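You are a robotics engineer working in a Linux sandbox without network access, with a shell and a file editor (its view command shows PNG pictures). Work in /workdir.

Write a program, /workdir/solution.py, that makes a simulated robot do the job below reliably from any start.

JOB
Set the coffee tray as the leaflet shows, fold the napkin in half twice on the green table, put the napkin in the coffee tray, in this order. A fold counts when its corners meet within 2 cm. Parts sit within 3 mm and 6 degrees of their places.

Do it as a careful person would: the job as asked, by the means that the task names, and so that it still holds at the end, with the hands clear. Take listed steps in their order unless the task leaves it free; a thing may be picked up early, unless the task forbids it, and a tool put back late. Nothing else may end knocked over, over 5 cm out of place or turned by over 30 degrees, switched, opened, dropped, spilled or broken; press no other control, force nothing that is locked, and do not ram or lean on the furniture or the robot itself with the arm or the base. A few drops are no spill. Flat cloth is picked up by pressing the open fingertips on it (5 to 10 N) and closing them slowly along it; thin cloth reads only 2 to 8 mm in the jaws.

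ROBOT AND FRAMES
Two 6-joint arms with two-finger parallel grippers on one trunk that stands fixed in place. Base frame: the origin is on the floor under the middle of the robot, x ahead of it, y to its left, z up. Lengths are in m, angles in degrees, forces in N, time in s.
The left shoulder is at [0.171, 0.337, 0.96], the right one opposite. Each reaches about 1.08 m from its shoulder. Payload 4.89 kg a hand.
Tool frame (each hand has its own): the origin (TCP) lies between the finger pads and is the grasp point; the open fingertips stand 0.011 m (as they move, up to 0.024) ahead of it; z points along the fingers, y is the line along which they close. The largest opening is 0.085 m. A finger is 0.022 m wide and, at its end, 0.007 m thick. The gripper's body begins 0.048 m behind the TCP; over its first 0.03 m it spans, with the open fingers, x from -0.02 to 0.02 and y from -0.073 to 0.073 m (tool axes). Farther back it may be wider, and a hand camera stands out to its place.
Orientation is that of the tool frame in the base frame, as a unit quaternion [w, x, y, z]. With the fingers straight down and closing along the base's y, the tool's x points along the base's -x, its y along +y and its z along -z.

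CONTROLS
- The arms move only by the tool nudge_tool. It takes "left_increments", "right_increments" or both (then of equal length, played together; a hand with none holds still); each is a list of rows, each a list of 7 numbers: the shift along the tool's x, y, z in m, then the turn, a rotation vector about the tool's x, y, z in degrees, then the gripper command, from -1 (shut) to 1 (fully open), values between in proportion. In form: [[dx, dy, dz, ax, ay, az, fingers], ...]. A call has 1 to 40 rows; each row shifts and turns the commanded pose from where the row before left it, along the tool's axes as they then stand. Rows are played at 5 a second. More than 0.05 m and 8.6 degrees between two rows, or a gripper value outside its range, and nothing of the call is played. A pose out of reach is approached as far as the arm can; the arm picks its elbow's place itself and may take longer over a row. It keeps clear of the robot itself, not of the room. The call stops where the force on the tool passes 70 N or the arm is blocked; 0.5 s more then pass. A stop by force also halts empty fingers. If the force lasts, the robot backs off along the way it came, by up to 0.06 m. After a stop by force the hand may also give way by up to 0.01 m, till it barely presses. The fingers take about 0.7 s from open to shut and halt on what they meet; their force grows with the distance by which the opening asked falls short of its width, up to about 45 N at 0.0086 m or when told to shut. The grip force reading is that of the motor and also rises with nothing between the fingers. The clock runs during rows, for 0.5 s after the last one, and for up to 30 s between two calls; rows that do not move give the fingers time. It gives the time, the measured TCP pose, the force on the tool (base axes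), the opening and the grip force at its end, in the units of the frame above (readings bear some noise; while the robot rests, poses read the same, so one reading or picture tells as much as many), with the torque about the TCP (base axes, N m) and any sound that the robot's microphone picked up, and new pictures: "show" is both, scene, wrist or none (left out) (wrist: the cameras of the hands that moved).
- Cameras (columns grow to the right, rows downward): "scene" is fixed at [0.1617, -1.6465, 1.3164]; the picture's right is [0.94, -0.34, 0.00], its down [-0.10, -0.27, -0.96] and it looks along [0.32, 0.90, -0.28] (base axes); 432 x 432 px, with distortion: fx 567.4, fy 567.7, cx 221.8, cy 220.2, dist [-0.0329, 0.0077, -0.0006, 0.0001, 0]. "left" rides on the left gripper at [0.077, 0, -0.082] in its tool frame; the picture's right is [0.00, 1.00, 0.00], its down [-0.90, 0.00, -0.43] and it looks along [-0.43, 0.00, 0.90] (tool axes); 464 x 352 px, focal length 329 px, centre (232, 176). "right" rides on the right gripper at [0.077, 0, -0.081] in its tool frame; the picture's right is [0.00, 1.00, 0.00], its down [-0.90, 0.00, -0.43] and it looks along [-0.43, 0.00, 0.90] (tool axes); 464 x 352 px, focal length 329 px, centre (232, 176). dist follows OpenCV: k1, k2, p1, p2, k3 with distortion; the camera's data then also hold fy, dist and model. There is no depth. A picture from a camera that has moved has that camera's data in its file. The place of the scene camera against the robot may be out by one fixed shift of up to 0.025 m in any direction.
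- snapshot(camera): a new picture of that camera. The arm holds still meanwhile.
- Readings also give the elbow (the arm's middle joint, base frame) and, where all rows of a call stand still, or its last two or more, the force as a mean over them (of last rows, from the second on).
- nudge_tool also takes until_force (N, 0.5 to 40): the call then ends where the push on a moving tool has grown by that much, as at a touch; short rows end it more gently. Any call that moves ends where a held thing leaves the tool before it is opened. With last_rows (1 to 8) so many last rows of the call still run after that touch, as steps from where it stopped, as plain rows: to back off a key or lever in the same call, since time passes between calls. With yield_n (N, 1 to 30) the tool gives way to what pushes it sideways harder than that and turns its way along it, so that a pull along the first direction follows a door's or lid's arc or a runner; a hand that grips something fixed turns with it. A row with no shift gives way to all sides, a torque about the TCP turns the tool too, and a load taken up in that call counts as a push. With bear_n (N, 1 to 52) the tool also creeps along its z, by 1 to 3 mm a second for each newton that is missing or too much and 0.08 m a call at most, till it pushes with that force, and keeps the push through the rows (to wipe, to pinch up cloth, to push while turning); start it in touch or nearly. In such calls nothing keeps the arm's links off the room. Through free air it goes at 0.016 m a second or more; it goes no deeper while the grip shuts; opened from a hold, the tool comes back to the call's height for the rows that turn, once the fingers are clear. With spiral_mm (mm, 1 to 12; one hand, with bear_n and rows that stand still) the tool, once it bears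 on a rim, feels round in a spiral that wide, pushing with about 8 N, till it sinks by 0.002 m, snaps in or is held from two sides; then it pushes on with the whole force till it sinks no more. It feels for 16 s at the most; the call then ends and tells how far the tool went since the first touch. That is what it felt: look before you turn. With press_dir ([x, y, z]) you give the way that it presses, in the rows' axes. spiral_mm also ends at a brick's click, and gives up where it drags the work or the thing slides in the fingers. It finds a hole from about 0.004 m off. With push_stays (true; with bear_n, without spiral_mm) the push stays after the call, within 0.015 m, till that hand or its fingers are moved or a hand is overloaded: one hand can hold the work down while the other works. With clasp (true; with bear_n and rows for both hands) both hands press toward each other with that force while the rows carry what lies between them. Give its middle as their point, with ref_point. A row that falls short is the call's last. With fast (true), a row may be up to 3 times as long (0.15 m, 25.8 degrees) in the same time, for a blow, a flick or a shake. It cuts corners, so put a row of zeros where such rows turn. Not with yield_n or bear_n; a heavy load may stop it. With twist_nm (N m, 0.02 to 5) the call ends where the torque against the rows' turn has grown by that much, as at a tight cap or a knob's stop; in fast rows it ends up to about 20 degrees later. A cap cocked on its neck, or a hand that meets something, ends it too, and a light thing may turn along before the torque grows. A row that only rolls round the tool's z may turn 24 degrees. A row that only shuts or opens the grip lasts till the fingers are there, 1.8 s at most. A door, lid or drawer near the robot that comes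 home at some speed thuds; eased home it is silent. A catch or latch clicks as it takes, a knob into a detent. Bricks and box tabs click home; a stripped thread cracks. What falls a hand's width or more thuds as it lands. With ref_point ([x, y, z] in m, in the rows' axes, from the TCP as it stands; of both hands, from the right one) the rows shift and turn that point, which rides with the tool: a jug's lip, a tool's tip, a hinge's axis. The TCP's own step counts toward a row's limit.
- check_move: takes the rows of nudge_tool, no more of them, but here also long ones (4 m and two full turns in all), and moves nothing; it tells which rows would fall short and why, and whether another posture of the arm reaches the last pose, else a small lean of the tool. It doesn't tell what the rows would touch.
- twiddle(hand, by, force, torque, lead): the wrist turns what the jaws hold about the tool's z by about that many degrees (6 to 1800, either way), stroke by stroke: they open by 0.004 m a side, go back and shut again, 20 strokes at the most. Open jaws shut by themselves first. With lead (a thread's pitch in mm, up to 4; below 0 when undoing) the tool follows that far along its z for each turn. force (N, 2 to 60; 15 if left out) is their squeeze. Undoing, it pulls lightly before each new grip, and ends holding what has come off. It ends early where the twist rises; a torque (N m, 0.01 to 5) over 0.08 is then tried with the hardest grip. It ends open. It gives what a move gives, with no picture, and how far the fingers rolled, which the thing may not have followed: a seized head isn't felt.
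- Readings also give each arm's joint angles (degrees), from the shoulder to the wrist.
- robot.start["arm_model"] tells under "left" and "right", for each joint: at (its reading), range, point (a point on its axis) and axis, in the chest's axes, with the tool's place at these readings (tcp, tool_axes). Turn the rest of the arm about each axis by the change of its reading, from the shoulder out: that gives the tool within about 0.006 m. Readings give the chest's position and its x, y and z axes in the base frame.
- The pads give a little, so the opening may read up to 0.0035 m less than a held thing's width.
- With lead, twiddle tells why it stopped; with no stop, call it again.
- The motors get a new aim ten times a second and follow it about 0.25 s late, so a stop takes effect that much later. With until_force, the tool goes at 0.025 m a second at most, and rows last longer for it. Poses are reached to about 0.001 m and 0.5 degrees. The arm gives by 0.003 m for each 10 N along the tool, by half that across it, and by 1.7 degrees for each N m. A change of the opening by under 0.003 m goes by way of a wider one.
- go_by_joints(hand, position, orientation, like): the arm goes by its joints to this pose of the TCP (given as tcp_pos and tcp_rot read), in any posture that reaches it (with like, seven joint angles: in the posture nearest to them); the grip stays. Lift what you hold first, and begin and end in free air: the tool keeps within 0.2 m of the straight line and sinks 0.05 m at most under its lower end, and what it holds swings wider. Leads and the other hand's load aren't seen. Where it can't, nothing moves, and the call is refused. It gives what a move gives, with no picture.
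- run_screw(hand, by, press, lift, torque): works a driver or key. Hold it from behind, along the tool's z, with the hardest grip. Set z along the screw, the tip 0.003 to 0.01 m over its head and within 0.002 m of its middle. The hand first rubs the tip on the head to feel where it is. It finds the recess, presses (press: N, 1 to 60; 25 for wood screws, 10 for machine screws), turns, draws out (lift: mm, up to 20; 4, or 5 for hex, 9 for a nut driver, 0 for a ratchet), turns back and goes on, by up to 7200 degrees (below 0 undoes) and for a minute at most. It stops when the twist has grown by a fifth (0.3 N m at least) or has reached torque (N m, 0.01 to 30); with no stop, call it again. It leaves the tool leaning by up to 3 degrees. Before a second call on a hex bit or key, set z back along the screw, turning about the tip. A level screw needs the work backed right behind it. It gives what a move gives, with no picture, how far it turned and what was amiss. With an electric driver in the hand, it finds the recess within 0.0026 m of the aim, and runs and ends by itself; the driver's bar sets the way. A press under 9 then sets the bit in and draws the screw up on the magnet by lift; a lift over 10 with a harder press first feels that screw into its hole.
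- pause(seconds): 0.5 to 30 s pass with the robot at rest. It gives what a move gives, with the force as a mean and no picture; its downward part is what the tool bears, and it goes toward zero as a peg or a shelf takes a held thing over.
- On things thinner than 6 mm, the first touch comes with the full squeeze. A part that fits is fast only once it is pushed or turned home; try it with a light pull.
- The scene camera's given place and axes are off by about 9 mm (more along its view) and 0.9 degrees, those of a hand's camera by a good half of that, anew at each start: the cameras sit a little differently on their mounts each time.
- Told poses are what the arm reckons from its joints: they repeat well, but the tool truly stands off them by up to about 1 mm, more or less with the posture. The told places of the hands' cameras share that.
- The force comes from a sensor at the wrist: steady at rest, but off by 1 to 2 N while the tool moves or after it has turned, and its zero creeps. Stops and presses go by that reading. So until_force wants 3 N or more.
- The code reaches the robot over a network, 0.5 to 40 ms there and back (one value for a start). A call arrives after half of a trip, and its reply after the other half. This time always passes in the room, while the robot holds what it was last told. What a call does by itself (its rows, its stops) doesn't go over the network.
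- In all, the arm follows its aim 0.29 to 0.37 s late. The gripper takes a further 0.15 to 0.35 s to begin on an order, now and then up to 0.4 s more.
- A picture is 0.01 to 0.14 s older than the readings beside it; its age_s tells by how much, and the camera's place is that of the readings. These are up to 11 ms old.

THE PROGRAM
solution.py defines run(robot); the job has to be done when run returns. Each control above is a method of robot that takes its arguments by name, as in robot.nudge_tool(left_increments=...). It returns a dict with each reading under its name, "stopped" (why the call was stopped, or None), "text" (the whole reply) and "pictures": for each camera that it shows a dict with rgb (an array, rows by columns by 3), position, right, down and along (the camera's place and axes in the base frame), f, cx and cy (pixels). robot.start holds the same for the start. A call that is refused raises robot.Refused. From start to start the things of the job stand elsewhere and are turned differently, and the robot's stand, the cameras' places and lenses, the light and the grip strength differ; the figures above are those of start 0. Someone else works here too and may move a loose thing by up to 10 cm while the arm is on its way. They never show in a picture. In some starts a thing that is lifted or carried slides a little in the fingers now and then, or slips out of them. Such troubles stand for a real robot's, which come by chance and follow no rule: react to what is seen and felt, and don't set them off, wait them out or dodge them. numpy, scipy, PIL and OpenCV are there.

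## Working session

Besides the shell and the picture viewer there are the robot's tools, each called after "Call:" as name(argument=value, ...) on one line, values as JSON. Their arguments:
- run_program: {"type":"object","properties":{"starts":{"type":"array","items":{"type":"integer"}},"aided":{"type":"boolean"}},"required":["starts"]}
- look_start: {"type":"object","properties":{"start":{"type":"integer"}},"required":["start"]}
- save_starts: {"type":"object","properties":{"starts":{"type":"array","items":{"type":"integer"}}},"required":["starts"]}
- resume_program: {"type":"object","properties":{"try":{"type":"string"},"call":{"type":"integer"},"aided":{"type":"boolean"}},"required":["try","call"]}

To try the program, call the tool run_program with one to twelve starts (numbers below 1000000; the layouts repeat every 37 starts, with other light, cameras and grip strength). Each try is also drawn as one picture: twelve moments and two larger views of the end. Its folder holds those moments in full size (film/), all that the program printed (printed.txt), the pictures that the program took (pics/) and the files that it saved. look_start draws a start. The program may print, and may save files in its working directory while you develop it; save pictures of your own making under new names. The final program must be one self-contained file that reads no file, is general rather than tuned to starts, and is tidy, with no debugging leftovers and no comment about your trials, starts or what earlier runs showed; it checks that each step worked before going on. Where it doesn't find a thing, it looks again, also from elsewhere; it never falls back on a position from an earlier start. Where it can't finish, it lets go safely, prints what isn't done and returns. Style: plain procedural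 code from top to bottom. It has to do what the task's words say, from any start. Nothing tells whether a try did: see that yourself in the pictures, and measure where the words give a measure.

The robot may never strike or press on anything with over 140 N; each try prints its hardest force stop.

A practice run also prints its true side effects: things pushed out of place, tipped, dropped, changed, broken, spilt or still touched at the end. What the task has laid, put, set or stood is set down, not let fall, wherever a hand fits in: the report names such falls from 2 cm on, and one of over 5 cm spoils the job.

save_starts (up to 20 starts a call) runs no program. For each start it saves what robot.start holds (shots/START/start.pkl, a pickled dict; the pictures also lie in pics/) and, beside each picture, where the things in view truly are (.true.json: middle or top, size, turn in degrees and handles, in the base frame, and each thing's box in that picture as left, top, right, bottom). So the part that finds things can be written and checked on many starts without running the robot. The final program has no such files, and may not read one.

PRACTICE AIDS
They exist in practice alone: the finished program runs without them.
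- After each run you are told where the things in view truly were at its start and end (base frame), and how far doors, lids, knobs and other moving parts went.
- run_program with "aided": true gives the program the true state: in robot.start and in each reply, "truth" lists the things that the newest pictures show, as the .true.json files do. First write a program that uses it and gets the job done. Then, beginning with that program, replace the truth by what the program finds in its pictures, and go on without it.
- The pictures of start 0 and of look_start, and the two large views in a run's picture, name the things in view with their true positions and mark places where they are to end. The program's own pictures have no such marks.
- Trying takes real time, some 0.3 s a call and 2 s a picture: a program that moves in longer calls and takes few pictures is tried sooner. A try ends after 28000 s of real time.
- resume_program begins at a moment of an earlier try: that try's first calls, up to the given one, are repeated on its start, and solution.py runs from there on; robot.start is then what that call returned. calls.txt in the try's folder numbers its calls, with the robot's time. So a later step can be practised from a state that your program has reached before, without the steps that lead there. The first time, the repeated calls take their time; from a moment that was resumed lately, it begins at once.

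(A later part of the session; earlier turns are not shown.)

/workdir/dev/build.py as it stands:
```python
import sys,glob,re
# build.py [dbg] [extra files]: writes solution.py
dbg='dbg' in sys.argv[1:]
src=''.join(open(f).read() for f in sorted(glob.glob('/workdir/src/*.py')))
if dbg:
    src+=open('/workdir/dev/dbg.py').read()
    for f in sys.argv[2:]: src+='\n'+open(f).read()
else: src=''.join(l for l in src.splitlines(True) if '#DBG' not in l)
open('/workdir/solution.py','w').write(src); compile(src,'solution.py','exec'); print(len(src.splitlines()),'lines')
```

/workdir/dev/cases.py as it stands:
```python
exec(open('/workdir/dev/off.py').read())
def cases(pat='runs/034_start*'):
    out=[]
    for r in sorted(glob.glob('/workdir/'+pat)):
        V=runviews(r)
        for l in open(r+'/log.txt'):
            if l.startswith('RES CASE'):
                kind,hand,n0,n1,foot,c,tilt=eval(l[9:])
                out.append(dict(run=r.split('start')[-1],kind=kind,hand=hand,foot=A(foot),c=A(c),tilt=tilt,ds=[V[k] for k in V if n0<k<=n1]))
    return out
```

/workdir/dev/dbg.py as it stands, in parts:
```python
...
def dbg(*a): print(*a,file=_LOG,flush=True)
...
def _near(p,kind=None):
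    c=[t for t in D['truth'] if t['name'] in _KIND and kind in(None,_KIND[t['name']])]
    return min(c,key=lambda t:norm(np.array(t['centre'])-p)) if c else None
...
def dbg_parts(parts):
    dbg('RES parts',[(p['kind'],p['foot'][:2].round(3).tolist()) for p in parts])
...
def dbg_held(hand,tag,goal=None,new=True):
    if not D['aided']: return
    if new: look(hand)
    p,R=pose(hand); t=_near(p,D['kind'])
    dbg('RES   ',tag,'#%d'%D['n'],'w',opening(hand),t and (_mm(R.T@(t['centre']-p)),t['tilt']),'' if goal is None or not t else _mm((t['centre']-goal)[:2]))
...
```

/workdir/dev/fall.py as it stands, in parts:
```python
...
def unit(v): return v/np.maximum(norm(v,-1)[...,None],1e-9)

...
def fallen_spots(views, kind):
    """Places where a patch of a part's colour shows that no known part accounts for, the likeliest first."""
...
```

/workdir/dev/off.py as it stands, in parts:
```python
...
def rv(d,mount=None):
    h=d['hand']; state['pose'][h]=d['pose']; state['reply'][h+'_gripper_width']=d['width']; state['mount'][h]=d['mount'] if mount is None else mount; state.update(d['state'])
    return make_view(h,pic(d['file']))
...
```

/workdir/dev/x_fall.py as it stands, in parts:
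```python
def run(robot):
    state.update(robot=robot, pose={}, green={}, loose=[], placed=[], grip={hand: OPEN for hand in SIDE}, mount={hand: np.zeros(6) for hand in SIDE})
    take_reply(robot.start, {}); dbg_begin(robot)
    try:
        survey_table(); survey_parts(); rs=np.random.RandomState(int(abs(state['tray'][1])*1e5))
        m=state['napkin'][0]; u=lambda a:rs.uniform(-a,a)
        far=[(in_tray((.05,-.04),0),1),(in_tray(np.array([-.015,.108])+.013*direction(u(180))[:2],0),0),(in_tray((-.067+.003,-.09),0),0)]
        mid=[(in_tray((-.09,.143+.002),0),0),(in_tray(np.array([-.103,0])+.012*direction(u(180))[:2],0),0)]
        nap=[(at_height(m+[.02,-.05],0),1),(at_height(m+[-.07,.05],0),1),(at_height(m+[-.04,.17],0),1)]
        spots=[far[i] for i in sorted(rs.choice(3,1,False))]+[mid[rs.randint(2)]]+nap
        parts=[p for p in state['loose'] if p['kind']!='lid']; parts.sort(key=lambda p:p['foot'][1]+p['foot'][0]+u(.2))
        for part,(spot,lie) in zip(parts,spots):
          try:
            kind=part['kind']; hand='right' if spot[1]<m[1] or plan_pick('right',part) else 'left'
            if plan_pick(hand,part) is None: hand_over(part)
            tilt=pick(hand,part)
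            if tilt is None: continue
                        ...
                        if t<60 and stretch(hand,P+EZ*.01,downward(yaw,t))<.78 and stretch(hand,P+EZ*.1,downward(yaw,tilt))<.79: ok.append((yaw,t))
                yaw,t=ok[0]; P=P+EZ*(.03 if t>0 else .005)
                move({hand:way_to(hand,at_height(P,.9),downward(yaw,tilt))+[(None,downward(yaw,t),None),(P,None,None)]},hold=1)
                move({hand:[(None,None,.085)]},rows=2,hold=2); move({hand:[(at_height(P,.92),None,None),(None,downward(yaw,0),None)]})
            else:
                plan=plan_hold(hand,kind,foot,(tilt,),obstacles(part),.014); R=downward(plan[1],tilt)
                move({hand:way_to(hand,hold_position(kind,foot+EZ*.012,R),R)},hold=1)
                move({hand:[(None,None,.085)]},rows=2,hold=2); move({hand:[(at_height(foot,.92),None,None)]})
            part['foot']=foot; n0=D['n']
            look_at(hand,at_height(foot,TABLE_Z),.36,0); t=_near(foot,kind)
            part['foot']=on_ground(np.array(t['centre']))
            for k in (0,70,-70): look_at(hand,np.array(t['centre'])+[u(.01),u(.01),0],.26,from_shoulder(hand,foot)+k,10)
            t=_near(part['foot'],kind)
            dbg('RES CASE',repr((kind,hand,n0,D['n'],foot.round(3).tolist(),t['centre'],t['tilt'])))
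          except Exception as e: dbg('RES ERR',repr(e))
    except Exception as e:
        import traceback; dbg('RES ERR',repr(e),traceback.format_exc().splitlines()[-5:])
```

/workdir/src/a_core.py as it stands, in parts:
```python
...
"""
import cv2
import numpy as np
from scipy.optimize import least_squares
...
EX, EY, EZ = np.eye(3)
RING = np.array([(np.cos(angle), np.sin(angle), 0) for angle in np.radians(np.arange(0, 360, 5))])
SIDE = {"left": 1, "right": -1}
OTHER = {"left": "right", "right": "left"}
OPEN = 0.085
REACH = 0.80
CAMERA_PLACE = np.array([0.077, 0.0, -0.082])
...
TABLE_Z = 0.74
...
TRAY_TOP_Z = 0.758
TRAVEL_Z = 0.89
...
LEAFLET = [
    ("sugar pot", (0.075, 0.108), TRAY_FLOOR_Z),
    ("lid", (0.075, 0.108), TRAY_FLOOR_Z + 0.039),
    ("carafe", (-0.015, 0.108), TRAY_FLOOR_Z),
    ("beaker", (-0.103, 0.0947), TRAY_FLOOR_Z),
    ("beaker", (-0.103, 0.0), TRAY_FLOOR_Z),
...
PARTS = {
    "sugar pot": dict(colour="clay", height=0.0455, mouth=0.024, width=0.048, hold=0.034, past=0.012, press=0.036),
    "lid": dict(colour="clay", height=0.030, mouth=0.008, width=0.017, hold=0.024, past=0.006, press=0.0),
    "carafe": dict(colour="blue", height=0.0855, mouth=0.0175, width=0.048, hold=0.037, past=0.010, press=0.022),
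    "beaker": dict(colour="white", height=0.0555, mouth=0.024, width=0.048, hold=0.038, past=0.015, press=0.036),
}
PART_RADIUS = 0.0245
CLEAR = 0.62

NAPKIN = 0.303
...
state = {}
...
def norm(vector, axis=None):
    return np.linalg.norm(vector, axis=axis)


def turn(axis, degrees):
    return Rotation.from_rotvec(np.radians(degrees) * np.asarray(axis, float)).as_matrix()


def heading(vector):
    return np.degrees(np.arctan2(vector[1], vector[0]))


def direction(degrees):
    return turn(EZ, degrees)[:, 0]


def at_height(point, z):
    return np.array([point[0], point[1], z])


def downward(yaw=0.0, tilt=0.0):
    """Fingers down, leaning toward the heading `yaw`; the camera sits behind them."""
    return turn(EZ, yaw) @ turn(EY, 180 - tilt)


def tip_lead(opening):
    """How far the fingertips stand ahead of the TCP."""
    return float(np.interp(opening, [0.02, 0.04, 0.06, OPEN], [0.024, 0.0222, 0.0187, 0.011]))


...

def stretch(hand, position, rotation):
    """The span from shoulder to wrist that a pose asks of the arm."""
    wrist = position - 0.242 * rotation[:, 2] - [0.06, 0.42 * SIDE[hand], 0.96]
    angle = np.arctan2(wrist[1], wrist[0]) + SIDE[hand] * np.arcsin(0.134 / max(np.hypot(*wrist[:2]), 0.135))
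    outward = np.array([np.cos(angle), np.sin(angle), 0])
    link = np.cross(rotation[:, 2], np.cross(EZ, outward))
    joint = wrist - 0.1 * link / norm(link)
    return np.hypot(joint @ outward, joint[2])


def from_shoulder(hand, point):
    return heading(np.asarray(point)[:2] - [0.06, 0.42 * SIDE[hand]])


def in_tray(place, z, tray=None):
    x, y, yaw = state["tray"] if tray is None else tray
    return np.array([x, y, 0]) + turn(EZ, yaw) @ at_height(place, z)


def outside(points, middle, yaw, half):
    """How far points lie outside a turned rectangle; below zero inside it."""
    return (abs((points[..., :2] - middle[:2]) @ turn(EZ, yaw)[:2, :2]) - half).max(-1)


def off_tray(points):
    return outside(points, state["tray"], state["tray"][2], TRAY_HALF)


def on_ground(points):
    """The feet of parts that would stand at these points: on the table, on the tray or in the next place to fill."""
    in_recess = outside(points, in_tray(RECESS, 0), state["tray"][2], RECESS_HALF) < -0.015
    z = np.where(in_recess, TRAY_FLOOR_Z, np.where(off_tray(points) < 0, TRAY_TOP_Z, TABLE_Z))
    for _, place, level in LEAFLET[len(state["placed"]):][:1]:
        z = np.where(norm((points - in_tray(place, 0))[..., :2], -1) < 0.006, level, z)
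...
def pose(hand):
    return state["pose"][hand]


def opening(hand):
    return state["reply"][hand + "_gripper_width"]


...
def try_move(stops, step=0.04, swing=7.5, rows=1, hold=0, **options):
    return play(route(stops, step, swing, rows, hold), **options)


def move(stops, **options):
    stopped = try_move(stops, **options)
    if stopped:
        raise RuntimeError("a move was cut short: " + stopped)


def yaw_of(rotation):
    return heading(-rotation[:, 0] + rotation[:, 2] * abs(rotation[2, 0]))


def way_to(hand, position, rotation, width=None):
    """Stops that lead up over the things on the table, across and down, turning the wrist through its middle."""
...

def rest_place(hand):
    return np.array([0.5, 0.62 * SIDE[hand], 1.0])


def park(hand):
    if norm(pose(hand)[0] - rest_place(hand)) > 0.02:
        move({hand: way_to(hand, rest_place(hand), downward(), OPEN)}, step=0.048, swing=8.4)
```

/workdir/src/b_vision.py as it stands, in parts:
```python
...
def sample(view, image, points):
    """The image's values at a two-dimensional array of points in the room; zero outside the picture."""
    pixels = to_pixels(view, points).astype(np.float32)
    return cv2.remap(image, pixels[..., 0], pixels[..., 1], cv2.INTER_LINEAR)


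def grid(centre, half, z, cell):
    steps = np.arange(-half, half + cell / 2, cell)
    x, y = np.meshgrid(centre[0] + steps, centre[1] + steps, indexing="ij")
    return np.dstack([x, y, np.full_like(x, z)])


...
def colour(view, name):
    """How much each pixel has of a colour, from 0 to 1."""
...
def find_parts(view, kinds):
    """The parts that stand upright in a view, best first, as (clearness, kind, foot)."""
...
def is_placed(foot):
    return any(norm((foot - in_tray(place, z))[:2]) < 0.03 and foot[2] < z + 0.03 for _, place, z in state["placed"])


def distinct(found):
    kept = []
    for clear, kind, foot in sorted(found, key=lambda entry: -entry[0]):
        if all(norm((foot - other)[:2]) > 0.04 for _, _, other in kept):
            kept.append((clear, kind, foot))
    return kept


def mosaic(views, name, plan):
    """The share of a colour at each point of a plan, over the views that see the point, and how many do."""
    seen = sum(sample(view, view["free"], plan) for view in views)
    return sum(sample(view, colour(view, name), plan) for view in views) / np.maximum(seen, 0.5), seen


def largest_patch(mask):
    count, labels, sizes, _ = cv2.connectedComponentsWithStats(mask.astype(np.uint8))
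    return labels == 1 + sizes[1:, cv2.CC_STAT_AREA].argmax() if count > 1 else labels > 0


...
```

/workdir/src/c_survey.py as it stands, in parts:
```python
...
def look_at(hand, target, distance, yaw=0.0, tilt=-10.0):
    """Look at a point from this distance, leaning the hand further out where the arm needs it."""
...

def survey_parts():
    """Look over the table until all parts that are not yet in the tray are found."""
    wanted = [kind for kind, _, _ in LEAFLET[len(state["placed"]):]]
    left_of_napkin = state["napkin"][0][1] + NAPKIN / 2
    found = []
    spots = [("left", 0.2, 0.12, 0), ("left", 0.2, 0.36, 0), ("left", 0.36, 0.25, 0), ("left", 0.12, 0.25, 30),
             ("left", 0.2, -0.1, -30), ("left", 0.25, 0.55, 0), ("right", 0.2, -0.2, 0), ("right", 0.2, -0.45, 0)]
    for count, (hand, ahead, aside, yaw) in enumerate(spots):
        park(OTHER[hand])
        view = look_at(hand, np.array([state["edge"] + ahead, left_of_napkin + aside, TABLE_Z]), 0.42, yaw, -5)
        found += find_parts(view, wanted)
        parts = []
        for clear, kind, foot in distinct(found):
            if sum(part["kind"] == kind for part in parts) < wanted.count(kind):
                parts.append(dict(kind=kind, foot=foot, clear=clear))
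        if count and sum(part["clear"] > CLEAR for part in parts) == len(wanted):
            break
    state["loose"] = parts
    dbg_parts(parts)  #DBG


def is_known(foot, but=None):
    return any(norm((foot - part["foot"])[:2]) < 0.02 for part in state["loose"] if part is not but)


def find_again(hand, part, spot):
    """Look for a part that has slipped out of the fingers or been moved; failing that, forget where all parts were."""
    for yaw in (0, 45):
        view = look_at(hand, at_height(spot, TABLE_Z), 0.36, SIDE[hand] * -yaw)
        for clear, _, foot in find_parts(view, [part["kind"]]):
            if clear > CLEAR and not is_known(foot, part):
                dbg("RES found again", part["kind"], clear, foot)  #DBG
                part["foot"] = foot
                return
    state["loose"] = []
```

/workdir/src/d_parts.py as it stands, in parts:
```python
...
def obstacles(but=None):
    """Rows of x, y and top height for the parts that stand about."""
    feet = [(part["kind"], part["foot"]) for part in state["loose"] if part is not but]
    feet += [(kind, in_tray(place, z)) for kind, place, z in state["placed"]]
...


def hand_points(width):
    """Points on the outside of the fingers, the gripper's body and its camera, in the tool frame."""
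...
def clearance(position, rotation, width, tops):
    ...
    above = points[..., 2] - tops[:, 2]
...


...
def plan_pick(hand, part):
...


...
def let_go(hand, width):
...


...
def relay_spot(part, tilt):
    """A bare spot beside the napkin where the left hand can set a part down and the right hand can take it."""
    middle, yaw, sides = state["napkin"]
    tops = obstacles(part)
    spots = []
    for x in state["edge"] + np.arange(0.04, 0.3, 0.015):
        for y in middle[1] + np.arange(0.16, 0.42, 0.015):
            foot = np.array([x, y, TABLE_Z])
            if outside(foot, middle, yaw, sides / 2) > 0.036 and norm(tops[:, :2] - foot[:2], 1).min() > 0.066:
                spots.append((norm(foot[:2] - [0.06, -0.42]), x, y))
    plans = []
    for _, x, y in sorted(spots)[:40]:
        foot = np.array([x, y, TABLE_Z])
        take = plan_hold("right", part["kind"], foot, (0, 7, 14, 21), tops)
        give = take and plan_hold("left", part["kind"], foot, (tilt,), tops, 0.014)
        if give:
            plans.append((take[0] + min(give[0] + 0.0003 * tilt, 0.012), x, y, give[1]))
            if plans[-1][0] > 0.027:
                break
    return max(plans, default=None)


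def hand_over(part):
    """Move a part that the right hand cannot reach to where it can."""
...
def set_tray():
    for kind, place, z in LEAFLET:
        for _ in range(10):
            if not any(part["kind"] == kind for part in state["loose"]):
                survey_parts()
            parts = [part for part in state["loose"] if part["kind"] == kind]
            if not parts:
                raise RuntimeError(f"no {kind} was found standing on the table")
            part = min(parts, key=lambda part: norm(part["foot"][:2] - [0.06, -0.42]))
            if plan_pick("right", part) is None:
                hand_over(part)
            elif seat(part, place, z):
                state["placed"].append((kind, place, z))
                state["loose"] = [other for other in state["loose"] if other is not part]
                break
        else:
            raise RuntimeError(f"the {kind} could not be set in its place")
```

```bash
cd /workdir && cp -r src src_031 && python - <<'EOF'
def sub(f,a,b,n=1):
    s=open(f).read(); assert s.count(a)>=1,(f,a); open(f,'w').write(s.replace(a,b))
A='src/a_core.py'
sub(A,'''PART_RADIUS = 0.0245
''','''PART_RADIUS = 0.0245
CARAFE_OUTLINE = [(0.0, 0.024), (0.045, 0.024), (0.072, 0.0155), (0.0855, 0.0175)]
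''')
sub(A,'''def turn(axis, degrees):''','''def unit(vectors):
    return vectors / np.maximum(norm(vectors, -1)[..., None], 1e-9)


def turn(axis, degrees):''')
sub(A,'''def stretch(hand, position, rotation):
    """The span from shoulder to wrist that a pose asks of the arm."""
    wrist = position - 0.242 * rotation[:, 2] - [0.06, 0.42 * SIDE[hand], 0.96]
    angle = np.arctan2(wrist[1], wrist[0]) + SIDE[hand] * np.arcsin(0.134 / max(np.hypot(*wrist[:2]), 0.135))
    outward = np.array([np.cos(angle), np.sin(angle), 0])
    link = np.cross(rotation[:, 2], np.cross(EZ, outward))
    joint = wrist - 0.1 * link / norm(link)
    return np.hypot(joint @ outward, joint[2])


def from_shoulder(hand, point):
    return heading(np.asarray(point)[:2] - [0.06, 0.42 * SIDE[hand]])
''','''def from_shoulder(hand, point):
    return heading(np.asarray(point)[:2] - SHOULDER[hand][:2])


def arm_heading(hand, position, rotation):
    """Where the arm's first joint points in a pose."""
    wrist = position - WRIST_LENGTH * rotation[:, 2] - SHOULDER[hand]
    return heading(wrist) + SIDE[hand] * np.degrees(np.arcsin(0.134 / max(norm(wrist[:2]), 0.135)))


def stretch(hand, position, rotation):
    """The span from shoulder to wrist that a pose asks of the arm."""
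    outward = direction(arm_heading(hand, position, rotation))
    link = unit(np.cross(rotation[:, 2], np.cross(EZ, outward)))
    joint = position - WRIST_LENGTH * rotation[:, 2] - 0.1 * link - SHOULDER[hand]
    return np.hypot(joint @ outward, joint[2])


def yaw_of(hand, position, rotation):
    """The hand's heading in a pose, counted within the half turn that the wrist has to either side."""
    middle = arm_heading(hand, position, rotation)
    return middle + (heading(rotation[:, 2] * abs(rotation[2, 0]) - rotation[:, 0]) - middle + 180) % 360 - 180
''')
sub(A,'''OPEN = 0.085
''','''SHOULDER = {hand: np.array([0.06, 0.42 * side, 0.96]) for hand, side in SIDE.items()}
WRIST_LENGTH = 0.242
OPEN = 0.085
''')
s=open(A).read(); a=s.index('def yaw_of(rotation)'); b=s.index('def rest_place')
s=s[:a]+'''def way_to(hand, position, rotation, width=None, over=TRAVEL_Z):
    """Stops that lead up over the things on the table, across and down, turning the wrist through its middle."""
    start = pose(hand)[0]
    first, last = (at_height(point, max(over, point[2])) for point in (start, position))
    yaws = yaw_of(hand, *pose(hand)), yaw_of(hand, position, rotation)
    stops = [(first, None, None)] if start[2] < over - 0.002 else []
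    if abs(yaws[0] - yaws[1]) > 150:
        stops.append(((first + last) / 2, downward(np.mean(yaws), 10), width))
    stops.append((last, rotation, width))
    if position[2] < over - 0.002:
        stops.append((position, None, None))
    return stops


'''+s[b:]
open(A,'w').write(s)

B='src/b_vision.py'
sub(B,'''def largest_patch(mask):''','''def fallen_spots(views, kind, tops):
    """Places that show a patch of a part's colour which no known part accounts for, the likeliest first."""
    plan = grid([state["edge"], 0.0], 0.9, TABLE_Z + 0.03, 0.004)
    share = mosaic(views, PARTS[kind]["colour"], plan)[0]
    patch = cv2.GaussianBlur(share, (0, 0), 2.5) - 0.7 * cv2.blur(share, (30, 30))
    patch[abs(plan[..., 0] - state["edge"] - 0.2) > 0.2] = 0
    patch[norm(plan[..., None, :2] - tops[:, :2], 3).min(2) < 0.04] = 0
    peaks = (patch > 0.45) & (patch == cv2.dilate(patch, np.ones((21, 21), np.uint8)))
    return plan[peaks][np.argsort(-patch[peaks])]


def outline_fit(view, kind, middles, axes, reach):
    """For each of some poses, how well the outline of a part in that pose bounds the part's colour."""
    height = PARTS[kind]["height"]
    heights, radii = np.transpose(CARAFE_OUTLINE if kind == "carafe" else [(0, 0.024), (height, 0.024)])
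    middles, axes = middles[:, None], axes[:, None]
    toward = unit(view["eye"] - middles)
    across = unit(np.cross(axes, toward))
    facing = (axes * toward).sum(2, keepdims=True)
    levels = np.linspace(0.08, 0.92, 7)[:, None] * height
    cos, sin = RING[2:36:4, :1], RING[2:36:4, 1:2]
    points, normals = [], []
    for side, radius in ((1, radii[-1]), (-1, radii[0])):
        points.append(middles + axes * (levels - height / 2) + side * across * np.interp(levels, heights, radii))
        normals.append(np.repeat(side * across, len(levels), 1))
        outward = side * np.sign(facing) * np.cross(axes, across)
        points.append(middles + side * axes * height / 2 + radius * (cos * across + sin * outward))
        normals.append(unit(cos * across * abs(facing) + sin * side * np.cross(toward, across)))
    points, normals = np.concatenate(points, 1), np.concatenate(normals, 1)
    image = np.dstack([view["tint"], colour(view, PARTS[kind]["colour"])])
    inner, outer = (sample(view, image, points + side * reach * normals) for side in (-1, 1))
    edge = inner[..., 3] * (np.tanh(norm((inner - outer)[..., :3], 2) / 0.3) + 1 - outer[..., 3]) / 2
    return edge.mean(1) * sample(view, image, (points + middles) / 2)[..., 3].mean(1)


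def mouth_vote(view, kind, middle, axis):
    """How much a view speaks for this axis pointing to a part's mouth, which is darker inside than at its rim."""
    toward = unit(view["eye"] - middle)
    across = unit(np.cross(axis, toward))
    ring = (RING[:, :1] * across + RING[:, 1:2] * np.cross(across, axis))[abs(RING[:, 0]) > 0.6]
    end = middle + np.sign(axis @ toward) * axis * PARTS[kind]["height"] / 2
    light = sample(view, view["tint"][..., 2], end + np.arange(0.012, 0.0255, 0.001)[:, None, None] * ring)
    darker = np.median(light[8:].max(0) - light[:7].min(0))
    return (axis @ toward) ** 3 * (darker - (0.2 if kind == "beaker" else 0.5))


def fit_fallen(views, kind, near):
    """Find a part that lies or leans about a place; give its middle, its axis and how clear it is."""
    random = np.random.default_rng(0)
    axes = unit(random.normal(size=(20000, 3)) * [1, 1, 0])
    axes[::2] = unit(axes[::2] + EZ * random.uniform(0, 3, (10000, 1)))
    middles = near + random.normal(0, 0.012, axes.shape)
    middles[:, 2] = TABLE_Z + 0.003 + PART_RADIUS * norm(axes[:, :2], 1) + PARTS[kind]["height"] / 2 * axes[:, 2]
    for spread in 0.78 ** np.arange(10):
        clear = np.mean([outline_fit(view, kind, middles, axes, max(0.003 * spread, 0.0012)) for view in views], 0)
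        best = np.tile(np.argsort(-clear)[:150], 20)
        middle, axis = middles[best[0]], axes[best[0]]
        middles = middles[best] + random.normal(0, 0.004 * spread, (len(best), 3))
        axes = unit(axes[best] + random.normal(0, 0.2 * spread, (len(best), 3)))
    if kind != "carafe" and axis[2] < 0.5 and sum(mouth_vote(view, kind, middle, axis) for view in views) < 0:
        axis = -axis
    return middle, unit(at_height(axis, 0)) if abs(axis[2]) < 0.2 else axis, clear.max()


def largest_patch(mask):''')

C='src/c_survey.py'
s=open(C).read(); a=s.index('def survey_parts'); b=s.index('def is_known')
s=s[:a]+'''def survey_parts():
    """Look over the table until all parts that are not yet in the tray are found; stand up those that have fallen."""
    wanted = [kind for kind, _, _ in LEAFLET[len(state["placed"]):]]
    left_of_napkin = state["napkin"][0][1] + NAPKIN / 2
    found, views = [], []
    spots = [("left", 0.2, 0.12, 0), ("left", 0.2, 0.36, 0), ("left", 0.36, 0.25, 0), ("left", 0.12, 0.25, 30),
             ("left", 0.2, -0.1, -30), ("left", 0.25, 0.55, 0), ("right", 0.2, -0.2, 0), ("right", 0.2, -0.45, 0)]
    for hand, ahead, aside, yaw in spots:
        park(OTHER[hand])
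        views.append(look_at(hand, np.array([state["edge"] + ahead, left_of_napkin + aside, TABLE_Z]), 0.42, yaw, -5))
        found += find_parts(views[-1], wanted)
        state["loose"], missing = [], list(wanted)
        for clear, kind, foot in distinct(found):
            if clear > CLEAR and kind in missing:
                state["loose"].append(dict(kind=kind, foot=foot))
                missing.remove(kind)
        if len(views) > 1 and not missing:
            break
    dbg_parts(state["loose"])  #DBG
    for kind in missing:
        part = dict(kind=kind)
        if recover_fallen(part, views):
            state["loose"].append(part)


'''+s[b:]
a=s.index('def find_again')
s=s[:a]+'''def find_again(hand, part, spot):
    """Look for a part that has slipped out of the fingers or been moved; failing that, forget where all parts were."""
    views = []
    for yaw in (0, 45):
        views.append(look_at(hand, at_height(spot, TABLE_Z), 0.36, SIDE[hand] * -yaw))
        for clear, _, foot in find_parts(views[-1], [part["kind"]]):
            if clear > CLEAR and not is_known(foot, part):
                dbg("RES found again", part["kind"], clear, foot)  #DBG
                part["foot"] = foot
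                return
    if not recover_fallen(part, views):
        state["loose"] = []
'''
open(C,'w').write(s)

open('src/d_right.py','w').write('''

# ------------------------------------------------------- a part that fell over

def plan_righting(hand, kind, middle, axis, tops):
    """Holds on a part that lies or leans: their merit, the hand's pose, and its tilt once the part is upright."""
    part = PARTS[kind]
    lean = np.degrees(np.arccos(axis[2]))
    hold = middle + axis * (part["hold"] - part["height"] / 2)
    plans = []
    for side, tilt, roll, skew, past in product((1, -1), range(-25, 26, 5), (0, -10, 10, -20, 20), (0, -12, 12), (0.012, 0.004)):
        rotation = turn(axis, roll) @ downward(heading(side * axis) + skew, tilt)
        lead = tip_lead(part["width"]) - past
        position, after = hold - rotation[:, 2] * lead, tilt + side * lean
        twist = yaw_of(hand, position, rotation) - arm_heading(hand, position, rotation)
        if -25 < after < 96 and abs(twist) < 168 and stretch(hand, position + EZ * 0.05, rotation) < REACH:
            points = position + hand_points(part["width"] + 0.022) @ rotation.T
            over_ground = points[:, 2] - np.where(off_tray(points) < 0.004, TRAY_TOP_Z, TABLE_Z)
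            room = min(clearance(position, rotation, part["width"] + 0.022, tops), over_ground.min() + 0.002, 0.01)
            if room > 0.002 and stretch(hand, position, rotation) < REACH:
                merit = room + past - 0.0002 * (abs(roll) + 2 * abs(skew)) - 0.00005 * (abs(tilt) + abs(after))
                plans.append(dict(merit=merit - 0.01 * norm(middle - SHOULDER[hand]), hand=hand, position=position,
                                  rotation=rotation, lead=lead, tilt=after))
    return plans


def stand_up(part, middle, axis):
    """Take a fallen part across its body and stand it up by the table's edge, where the hand has room to lie level."""
    kind, width = part["kind"], PARTS[part["kind"]]["width"]
    tops = obstacles(part)
    plans = [plan for hand in SIDE for plan in plan_righting(hand, kind, middle, axis, tops)]
    if not plans:
        raise RuntimeError(f"the fallen {kind} cannot be reached")
    plan = max(plans, key=lambda plan: plan["merit"])
    dbg("RES righting", {k: v for k, v in plan.items() if k != "rotation"})  #DBG
    hand = plan["hand"]
    feet = [np.array([state["edge"] + 0.042, SIDE[hand] * y, TABLE_Z]) for y in np.arange(-0.06, 0.6, 0.01)]
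    feet = [foot for foot in feet if off_tray(foot) > 0.06 and norm((tops - foot)[:, :2], 1).min() > 0.085]
    if not feet:
        raise RuntimeError(f"there is no room to stand the {kind} up")
    foot = min(feet, key=lambda foot: norm(foot - middle))
    park(OTHER[hand])
    move({hand: way_to(hand, plan["position"] + EZ * 0.06, plan["rotation"], width + 0.022)}, hold=1)
    if not try_move({hand: [(plan["position"], None, None)]}, step=0.01, hold=1, until_force=8):
        move({hand: [(None, None, width - 0.011)]}, rows=5, hold=2)
    dbg_held(hand, "fallen gripped")  #DBG
    if abs(opening(hand) - width) < 0.004:
        passed = norm(tops[:, None, :2] - np.linspace(middle, foot, 30)[:, :2], 2).min(1) < 0.1
        stops = [(foot + EZ * (PARTS[kind]["hold"] + 0.025) - rotation[:, 2] * plan["lead"], rotation, None)
                 for rotation in (downward(0, min(plan["tilt"], 10)), downward(0, plan["tilt"]))]
        way = way_to(hand, *stops[0], over=max([TRAY_TOP_Z, *tops[passed, 2]]) + 0.055) + stops[1:]
        if not try_move({hand: way}, step=0.015, swing=6, hold=1):
            try_move({hand: [(stops[1][0] - EZ * 0.033, None, None)]}, step=0.005, until_force=4)
            middle = foot
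        else:
            middle = pose(hand)[0]
        dbg_held(hand, "stood up")  #DBG
    let_go(hand, width)
    move({hand: [(None, downward(yaw_of(hand, *pose(hand))), None)]})
    part["foot"] = on_ground(middle)


def recover_fallen(part, views):
    """Look closely wherever the views suggest that a part has fallen over, and stand it up; tell whether it was found."""
    kind = part["kind"]
    for spot in [] if kind == "lid" else fallen_spots(views, kind, obstacles(part))[:3]:
        hand = min(SIDE, key=lambda hand: norm(spot - SHOULDER[hand]))
        park(OTHER[hand])
        close = [look_at(hand, spot, 0.26, from_shoulder(hand, spot) + swing, 10) for swing in (-70, 0, 70)]
        middle, axis, clear = fit_fallen(close, kind, spot)
        dbg("RES fallen", kind, spot, middle, axis, clear)  #DBG
        if clear > (0.43 if kind == "beaker" else 0.33) and not is_known(middle, part) and not is_placed(middle - axis * 0.03):
            stand_up(part, middle, axis)
            return True
    return False
''')
sub(A,'import cv2\n','from itertools import product\n\nimport cv2\n')
sub('src/d_parts.py','norm(foot[:2] - [0.06, -0.42])','norm(foot - SHOULDER["right"])')
sub('src/d_parts.py','norm(part["foot"][:2] - [0.06, -0.42])','norm(part["foot"] - SHOULDER["right"])')
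EOF
grep -n "yaw_of" src/*.py
cat > dev/t33.py <<'EOF'
exec(open('/workdir/dev/cases.py').read())
import time
for i,c in enumerate(cases()):
    k=c['kind']; vs=[rv(d) for d in c['ds']]
    state['loose']=[p for p in state['loose'] if norm((p['foot']-c['c'])[:2])>.012]
    up=[[(round(float(cl),2),round(norm((f-c['c'])[:2])*1000)) for cl,_,f in find_parts(v,[k]) if norm((f-c['c'])[:2])<.05] for v in vs]
    sp=fallen_spots(vs[:1],k,obstacles())
    m,a,cl=fit_fallen(vs[1:],k,c['c']); t=time.time()
    pl=[p for h in SIDE for p in plan_righting(h,k,m,a,obstacles())]; p=max(pl,key=lambda p:p['merit']) if pl else None
    print(i,k,c['tilt'],'up',up,'spots',[round(norm((p-c['c'])[:2])*1000) for p in sp],'placed',is_placed(m-a*.03),len(pl),p and (p['hand'],round(p['merit'],4),round(p['tilt']),round(p['lead'],3),round(yaw_of(p['hand'],p['position'],p['rotation']))),round(heading(a)),round(time.time()-t,1))
EOF
python dev/t33.py
```

```text
src/a_core.py:126:def yaw_of(hand, position, rotation):
src/a_core.py:243:    yaws = yaw_of(hand, *pose(hand)), yaw_of(hand, position, rotation)
src/d_right.py:15:        twist = yaw_of(hand, position, rotation) - arm_heading(hand, position, rotation)
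src/d_right.py:59:    move({hand: [(None, downward(yaw_of(hand, *pose(hand))), None)]})
0 beaker 90 up [[], [], [], [(0.47, 35)]] spots [11] placed False 382 ('right', np.float64(0.0103), 65, 0.009, 115) 115 0.4
1 sugar pot 90 up [[], [], [(0.51, 23)], []] spots [11] placed False 157 ('right', np.float64(0.0088), 65, 0.009, -64) -64 0.3
2 beaker 90 up [[], [], [], []] spots [8, 156] placed False 350 ('left', np.float64(0.0091), 65, 0.009, 84) 84 0.4
3 beaker 90 up [[], [], [(0.49, 31)], [(0.46, 38)]] spots [9, 215] placed False 273 ('left', np.float64(0.0095), 85, 0.009, -134) -134 0.2
4 sugar pot 0 up [[(0.79, 1)], [(0.82, 1)], [(0.86, 2)], [(0.74, 1)]] spots [10] placed False 554 ('right', np.float64(0.0147), 4, 0.009, -158) -158 0.5
5 carafe 63 up [[], [(0.49, 44)], [], [(0.48, 46)]] spots [7] placed False 302 ('right', np.float64(0.013), 34, 0.009, 139) 139 0.3
6 beaker 90 up [[], [], [], []] spots [201, 184, 7, 204] placed False 267 ('right', np.float64(0.0094), 65, 0.009, 162) 162 0.2
7 beaker 90 up [[], [(0.5, 37)], [], []] spots [19] placed False 281 ('left', np.float64(0.0094), 65, 0.009, -165) -165 0.2
8 beaker 90 up [[], [], [], [(0.5, 34)]] spots [10, 221] placed False 220 ('left', np.float64(0.009), 65, 0.009, 81) 81 0.2
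9 carafe 90 up [[], [], [], []] spots [16] placed False 247 ('right', np.float64(0.009), 65, 0.009, 146) 146 0.4
10 beaker 90 up [[(0.46, 12)], [], [], []] spots [6] placed False 398 ('right', np.float64(0.0107), 65, 0.009, 112) 112 0.4
11 beaker 90 up [[], [], [], []] spots [4] placed False 299 ('right', np.float64(0.0102), 70, 0.009, -85) -85 0.4
12 beaker 90 up [[], [], [], []] spots [8] placed False 405 ('right', np.float64(0.0096), 65, 0.009, 95) 95 0.5
13 sugar pot 90 up [[], [(0.52, 25)], [], []] spots [2] placed False 347 ('left', np.float64(0.0101), 65, 0.009, 132) 132 0.4
14 carafe 90 up [[], [], [(0.45, 41)], []] spots [22] placed False 31 ('right', np.float64(0.0016), 90, 0.009, 144) 156 0.2
15 beaker 26 up [[(0.83, 13)], [(0.65, 25)], [(0.62, 34)], [(0.76, 18)]] spots [8, 197] placed False 396 ('right', np.float64(0.0145), 1, 0.009, 142) 142 0.3
16 beaker 90 up [[], [], [(0.53, 34)], []] spots [9] placed False 254 ('right', np.float64(0.0096), 65, 0.009, -95) -95 0.3
17 beaker 90 up [[], [], [], []] spots [6] placed False 353 ('right', np.float64(0.0098), 65, 0.009, -38) -38 0.4
18 beaker 90 up [[(0.53, 27)], [(0.48, 33)], [], []] spots [9, 239] placed False 84 ('right', np.float64(0.0084), 90, 0.009, 0) 0 0.3
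19 beaker 90 up [[], [], [], []] spots [5] placed False 247 ('right', np.float64(0.009), 65, 0.009, 128) 128 0.3
20 beaker 90 up [[], [], [], []] spots [13] placed False 265 ('right', np.float64(0.0096), 65, 0.009, 151) 151 0.3
21 sugar pot 90 up [[], [], [], []] spots [8] placed False 226 ('left', np.float64(0.0091), 75, 0.009, -45) -45 0.4
22 beaker 30 up [[(0.61, 19)], [(0.51, 34)], [(0.52, 35)], [(0.53, 32)]] spots [5] placed False 480 ('right', np.float64(0.0134), 4, 0.009, 47) 47 0.6
23 beaker 25 up [[(0.65, 15)], [(0.55, 29)], [(0.49, 36)], [(0.79, 20)]] spots [16] placed False 509 ('right', np.float64(0.0146), 3, 0.009, 83) 83 0.6
24 carafe 90 up [[], [], [], []] spots [17] placed False 310 ('right', np.float64(0.0095), 65, 0.009, 122) 122 0.4
25 beaker 90 up [[(0.47, 15)], [], [], [(0.47, 36)]] spots [7] placed False 330 ('left', np.float64(0.0096), 65, 0.009, 109) 109 0.3
26 beaker 90 up [[(0.57, 26)], [(0.52, 34)], [], []] spots [3] placed False 90 ('right', np.float64(0.0091), 90, 0.009, -1) -1 0.3
27 sugar pot 24 up [[], [], [], [(0.49, 9)]] spots [15] placed False 540 ('right', np.float64(0.0147), 5, 0.009, 43) 43 0.6
28 beaker 90 up [[], [], [], []] spots [12] placed False 234 ('right', np.float64(0.0094), 65, 0.009, -111) -111 0.4
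29 beaker 90 up [[], [], [], []] spots [6] placed False 412 ('right', np.float64(0.0098), 65, 0.009, 114) 114 0.4
30 carafe 90 up [[], [], [], []] spots [22] placed False 355 ('left', np.float64(0.0096), 65, 0.009, 120) 120 0.4
31 sugar pot 90 up [[], [], [], []] spots [3] placed False 77 ('right', np.float64(0.0062), 90, 0.009, -159) -159 0.3
32 beaker 90 up [[], [], [], []] spots [6] placed False 276 ('right', np.float64(0.0109), 65, 0.009, 153) 153 0.4
33 beaker 90 up [[], [], [], [(0.47, 37)]] spots [13, 214] placed False 290 ('right', np.float64(0.0095), 65, 0.009, 135) 135 0.4
34 carafe 90 up [[], [], [], []] spots [8] placed False 345 ('left', np.float64(0.0093), 65, 0.009, -66) -66 0.4
```

```bash
cd /workdir && python - <<'EOF'
def sub(f,a,b):
    s=open(f).read(); assert s.count(a)==1,(f,a,s.count(a)); open(f,'w').write(s.replace(a,b))
f='src/d_right.py'; s=open(f).read(); a=s.index('def recover_fallen')
open(f,'w').write(s[:a]+'''def right_if_leaning(part, spot, least_lean):
    """Look closely at a place; if the part lies or leans there, stand it up and tell so."""
    kind = part["kind"]
    if kind == "lid":
        return False
    hand = min(SIDE, key=lambda hand: norm(spot - SHOULDER[hand]))
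    park(OTHER[hand])
    target = at_height(spot, TABLE_Z + 0.03)
    close = [look_at(hand, target, 0.26, from_shoulder(hand, spot) + swing, 10) for swing in (-70, 0, 70)]
    middle, axis, clear = fit_fallen(close, kind, target)
    dbg("RES fallen", kind, spot, middle, axis, clear)  #DBG
    if clear < (0.43 if kind == "beaker" else 0.33) or is_known(middle, part) or is_placed(middle - axis * 0.03):
        return False
    if np.degrees(np.arccos(axis[2])) < least_lean:
        return False
    stand_up(part, middle, axis)
    return True


def recover_fallen(part, views):
    """Try the places where the views suggest that a part has fallen over; tell whether it was found."""
    return any(right_if_leaning(part, spot, 0) for spot in fallen_spots(views, part["kind"], obstacles(part))[:3])
''')
sub('src/d_parts.py','''            if plan_pick("right", part) is None:
                hand_over(part)''','''            if off_tray(part["foot"]) < 0.04 and right_if_leaning(part, part["foot"], 12):
                continue
            if plan_pick("right", part) is None:
                hand_over(part)''')
s=open('dev/x_fall.py').read(); a=s.index("            part['foot']=foot; n0"); b=s.index("          except Exception as e: dbg")
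s=s[:a]+'''            part['foot']=foot; n0=D['n']; D['kind']=kind
            look_at(hand,at_height(foot,TABLE_Z),.36,0); t=_near(foot,kind); t0=state['reply']['time']
            dbg('RES CASE',kind,hand,n0,foot.round(3).tolist(),t['centre'],t['tilt'])
            find_again(hand,part,foot)
            if not state['loose']: dbg('RES forgot'); survey_parts(); break
            if off_tray(part['foot'])<.04: right_if_leaning(part,part['foot'],12)
            hand='right' if part['foot'][1]<0 else 'left'; park(OTHER[hand])
            look_at(hand,part['foot'],.36,0); t=_near(part['foot'],kind)
            dbg('RES OUTCOME',kind,part['foot'],t['centre'],t['tilt'],round(state['reply']['time']-t0))
'''+s[b:]
s=s.replace("(at_height(m+[-.07,.05],0),1)","(at_height(m+[-.02,.05],0),1)").replace("m+[-.04,.17]","m+[.02,.17]").replace("*1e5))","*1e5)+7)")
open('dev/x_fall2.py','w').write(s)
EOF
python dev/build.py dbg dev/x_fall2.py
```

```text
1569 lines
```

Call:
run_program(starts=[1,12,14,26,8,21], aided=true)

```text
start 1: the program ran to its end; ended at 385 s after 202 calls; force stops 0; side effects: none; picture: runs/035_start1/film.png
truly, at the start (base frame, m): coffee beaker middle [0.755, 0.154, 0.768], turned 100.0 degrees; coffee beaker middle [0.786, 0.396, 0.768], turned 22.0 degrees; coffee beaker middle [0.958, 0.271, 0.768], turned 120.0 degrees; sugar pot middle [0.664, 0.311, 0.763], turned -179.0 degrees; sugar pot lid middle [0.866, 0.147, 0.755], turned -71.0 degrees; milk carafe middle [0.793, 0.236, 0.783], turned 94.0 degrees; napkin middle [0.825, -0.057, 0.74], its own corners [[0.655, 0.085, 0.741], [0.682, -0.216, 0.741], [0.985, -0.194, 0.741], [0.958, 0.107, 0.741]], 100% lying open; green table top [0.985, -0.07, 0.74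], turned -90.0 degrees; coffee tray top [0.841, -0.411, 0.746], turned -90.0 degrees; coffee tray middle [0.81, -0.38, 0.749], turned -90.0 degrees
truly, at the end (base frame, m): coffee beaker middle [0.67, -0.591, 0.768], turned 58.0 degrees; coffee beaker middle [0.738, 0.439, 0.768], turned 17.0 degrees; coffee beaker middle [0.671, -0.06, 0.769], turned -105.0 degrees; sugar pot middle [0.669, 0.03, 0.764], turned 135.0 degrees; sugar pot lid middle [0.866, 0.147, 0.755], turned -71.0 degrees; milk carafe middle [0.667, -0.151, 0.784], turned -14.0 degrees; napkin middle [0.825, -0.057, 0.74], its own corners [[0.655, 0.085, 0.741], [0.682, -0.215, 0.741], [0.985, -0.194, 0.741], [0.958, 0.107, 0.741]], 100% lying open; green table top [0.985, -0.07, 0.74], turned -90.0 degrees; coffee tray top [0.841, -0.411, 0.746], turned -90.0 degrees

start 12: the program ran to its end; ended at 320 s after 166 calls; force stops 0; side effects: ct cup0 is still touched; picture: runs/035_start12/film.png
truly, at the start (base frame, m): coffee beaker middle [0.739, 0.196, 0.768], turned 25.0 degrees; coffee beaker middle [0.848, 0.2, 0.768], turned -45.0 degrees; coffee beaker middle [0.658, 0.271, 0.768], turned -58.0 degrees; sugar pot middle [0.8, 0.375, 0.763], turned 36.0 degrees; sugar pot lid middle [0.77, 0.496, 0.755], turned 78.0 degrees; milk carafe middle [0.644, 0.161, 0.783], turned 69.0 degrees; napkin middle [0.764, -0.064, 0.74], its own corners [[0.604, 0.089, 0.741], [0.611, -0.213, 0.741], [0.915, -0.211, 0.741], [0.907, 0.091, 0.741]], 100% lying open; green table top [0.935, -0.07, 0.74], turned -90.0 degrees; coffee tray top [0.791, -0.411, 0.746], turned -90.0 degrees; coffee tray middle [0.76, -0.38, 0.749], turned -90.0 degrees
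truly, at the end (base frame, m): coffee beaker middle [0.739, 0.196, 0.768], turned 25.0 degrees; coffee beaker middle [0.618, -0.081, 0.769], turned 75.0 degrees; coffee beaker middle [0.615, -0.17, 0.769], turned 166.0 degrees; sugar pot middle [0.617, 0.01, 0.764], turned -103.0 degrees; sugar pot lid middle [0.77, 0.496, 0.755], turned 78.0 degrees; milk carafe middle [0.636, 0.247, 0.783], turned 69.0 degrees; napkin middle [0.764, -0.064, 0.74], its own corners [[0.604, 0.089, 0.741], [0.611, -0.213, 0.741], [0.915, -0.211, 0.741], [0.907, 0.091, 0.741]], 100% lying open; green table top [0.935, -0.07, 0.74], turned -90.0 degrees; coffee tray top [0.791, -0.411, 0.746], turned -90.0 degrees

start 14: the program ran to its end; ended at 227 s after 126 calls; force stops 0; side effects: ct cup2 is still touched; picture: runs/035_start14/film.png
truly, at the start (base frame, m): coffee beaker middle [0.638, 0.212, 0.768], turned -151.0 degrees; coffee beaker middle [0.753, 0.157, 0.768], turned -149.0 degrees; coffee beaker middle [0.67, 0.33, 0.768], turned 5.0 degrees; sugar pot middle [0.945, 0.144, 0.763], turned -26.0 degrees; sugar pot lid middle [0.78, 0.424, 0.755], turned 19.0 degrees; milk carafe middle [0.623, 0.098, 0.783], turned 158.0 degrees; napkin middle [0.772, -0.102, 0.74], its own corners [[0.609, 0.049, 0.741], [0.621, -0.253, 0.741], [0.925, -0.247, 0.741], [0.913, 0.055, 0.741]], 100% lying open; green table top [0.935, -0.12, 0.74], turned -90.0 degrees; coffee tray top [0.791, -0.461, 0.746], turned -90.0 degrees; coffee tray middle [0.76, -0.43, 0.749], turned -90.0 degrees
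truly, at the end (base frame, m): coffee beaker middle [0.666, -0.234, 0.764], turned 174.0 degrees; coffee beaker middle [0.792, -0.168, 0.764], turned 5.0 degrees; coffee beaker middle [0.668, 0.331, 0.768], turned 6.0 degrees; sugar pot middle [0.95, 0.205, 0.764], turned -6.0 degrees; sugar pot lid middle [0.78, 0.424, 0.755], turned 19.0 degrees; milk carafe middle [0.619, -0.219, 0.784], turned 75.0 degrees; napkin middle [0.772, -0.102, 0.74], its own corners [[0.609, 0.049, 0.741], [0.621, -0.253, 0.74], [0.925, -0.247, 0.741], [0.913, 0.055, 0.741]], 100% lying open; green table top [0.935, -0.12, 0.74], turned -90.0 degrees; coffee tray top [0.791, -0.461, 0.746], turned -90.0 degrees

start 26: the program ran to its end; ended at 366 s after 197 calls; force stops 0; side effects: none; picture: runs/035_start26/film.png
truly, at the start (base frame, m): coffee beaker middle [0.787, 0.124, 0.768], turned -29.0 degrees; coffee beaker middle [0.881, 0.098, 0.768], turned -91.0 degrees; coffee beaker middle [0.68, 0.368, 0.768], turned -171.0 degrees; sugar pot middle [0.644, 0.093, 0.763], turned -32.0 degrees; sugar pot lid middle [0.827, 0.337, 0.755], turned 130.0 degrees; milk carafe middle [0.713, 0.23, 0.783], turned 30.0 degrees; napkin middle [0.781, -0.115, 0.74], its own corners [[0.618, 0.036, 0.741], [0.63, -0.266, 0.741], [0.934, -0.26, 0.741], [0.922, 0.042, 0.741]], 100% lying open; green table top [0.935, -0.12, 0.74], turned -90.0 degrees; coffee tray top [0.791, -0.461, 0.746], turned -90.0 degrees; coffee tray middle [0.76, -0.43, 0.749], turned -90.0 degrees
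truly, at the end (base frame, m): coffee beaker middle [0.619, -0.131, 0.768], turned 85.0 degrees; coffee beaker middle [0.958, 0.127, 0.768], turned -95.0 degrees; coffee beaker middle [0.617, 0.05, 0.768], turned 15.0 degrees; sugar pot middle [0.616, -0.04, 0.763], turned 105.0 degrees; sugar pot lid middle [0.827, 0.337, 0.755], turned 130.0 degrees; milk carafe middle [0.61, -0.221, 0.783], turned -21.0 degrees; napkin middle [0.781, -0.115, 0.74], its own corners [[0.619, 0.035, 0.74], [0.63, -0.266, 0.741], [0.934, -0.26, 0.741], [0.921, 0.042, 0.741]], 100% lying open; green table top [0.935, -0.12, 0.74], turned -90.0 degrees; coffee tray top [0.791, -0.46, 0.746], turned -90.0 degrees

start 8: the program ran to its end; ended at 340 s after 181 calls; force stops 0; side effects: ct carafe broken; picture: runs/035_start8/film.png
truly, at the start (base frame, m): coffee beaker middle [0.812, 0.334, 0.768], turned -34.0 degrees; coffee beaker middle [0.683, 0.328, 0.768], turned -173.0 degrees; coffee beaker middle [0.693, 0.544, 0.768], turned -128.0 degrees; sugar pot middle [0.693, 0.249, 0.763], turned -133.0 degrees; sugar pot lid middle [0.818, 0.474, 0.755], turned -40.0 degrees; milk carafe middle [0.743, 0.424, 0.783], turned -176.0 degrees; napkin middle [0.827, 0.038, 0.74], its own corners [[0.671, 0.195, 0.741], [0.67, -0.107, 0.741], [0.974, -0.113, 0.741], [0.974, 0.189, 0.741]], 100% lying open; green table top [0.985, 0.03, 0.74], turned -90.0 degrees; coffee tray top [0.841, -0.311, 0.746], turned -90.0 degrees; coffee tray middle [0.81, -0.28, 0.749], turned -90.0 degrees
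truly, at the end (base frame, m): coffee beaker middle [0.67, 0.091, 0.769], turned -13.0 degrees; coffee beaker middle [0.668, -0.49, 0.768], turned -46.0 degrees; coffee beaker middle [0.668, 0.341, 0.768], turned 45.0 degrees; sugar pot middle [0.8, -0.159, 0.781], turned -172.0 degrees; sugar pot lid middle [0.818, 0.474, 0.755], turned -40.0 degrees; milk carafe middle [11.909, 11.462, -60.0], turned -107.0 degrees; napkin middle [0.827, 0.038, 0.74], its own corners [[0.671, 0.195, 0.741], [0.67, -0.107, 0.741], [0.974, -0.113, 0.741], [0.974, 0.189, 0.741]], 100% lying open; green table top [0.985, 0.03, 0.74], turned -90.0 degrees; coffee tray top [0.841, -0.311, 0.746], turned -90.0 degrees

start 21: the program ran to its end; ended at 329 s after 178 calls; force stops 0; side effects: none; picture: runs/035_start21/film.png
truly, at the start (base frame, m): coffee beaker middle [0.757, 0.416, 0.768], turned 123.0 degrees; coffee beaker middle [0.623, 0.264, 0.768], turned 176.0 degrees; coffee beaker middle [0.729, 0.527, 0.768], turned -159.0 degrees; sugar pot middle [0.875, 0.366, 0.763], turned 179.0 degrees; sugar pot lid middle [0.936, 0.513, 0.755], turned -81.0 degrees; milk carafe middle [0.766, 0.311, 0.783], turned 138.0 degrees; napkin middle [0.819, 0.059, 0.741], its own corners [[0.641, 0.19, 0.741], [0.688, -0.109, 0.741], [0.988, -0.066, 0.742], [0.942, 0.231, 0.741]], 100% lying open; green table top [0.935, 0.03, 0.74], turned -90.0 degrees; coffee tray top [0.791, -0.311, 0.746], turned -90.0 degrees; coffee tray middle [0.76, -0.28, 0.749], turned -90.0 degrees
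truly, at the end (base frame, m): coffee beaker middle [0.618, 0.14, 0.768], turned 127.0 degrees; coffee beaker middle [0.659, -0.085, 0.764], turned -9.0 degrees; coffee beaker middle [0.637, 0.071, 0.764], turned -168.0 degrees; sugar pot middle [0.814, 0.137, 0.764], turned -153.0 degrees; sugar pot lid middle [0.936, 0.513, 0.755], turned -81.0 degrees; milk carafe middle [0.614, -0.069, 0.783], turned 89.0 degrees; napkin middle [0.819, 0.059, 0.741], its own corners [[0.641, 0.19, 0.741], [0.688, -0.109, 0.741], [0.988, -0.066, 0.742], [0.942, 0.231, 0.741]], 100% lying open
```

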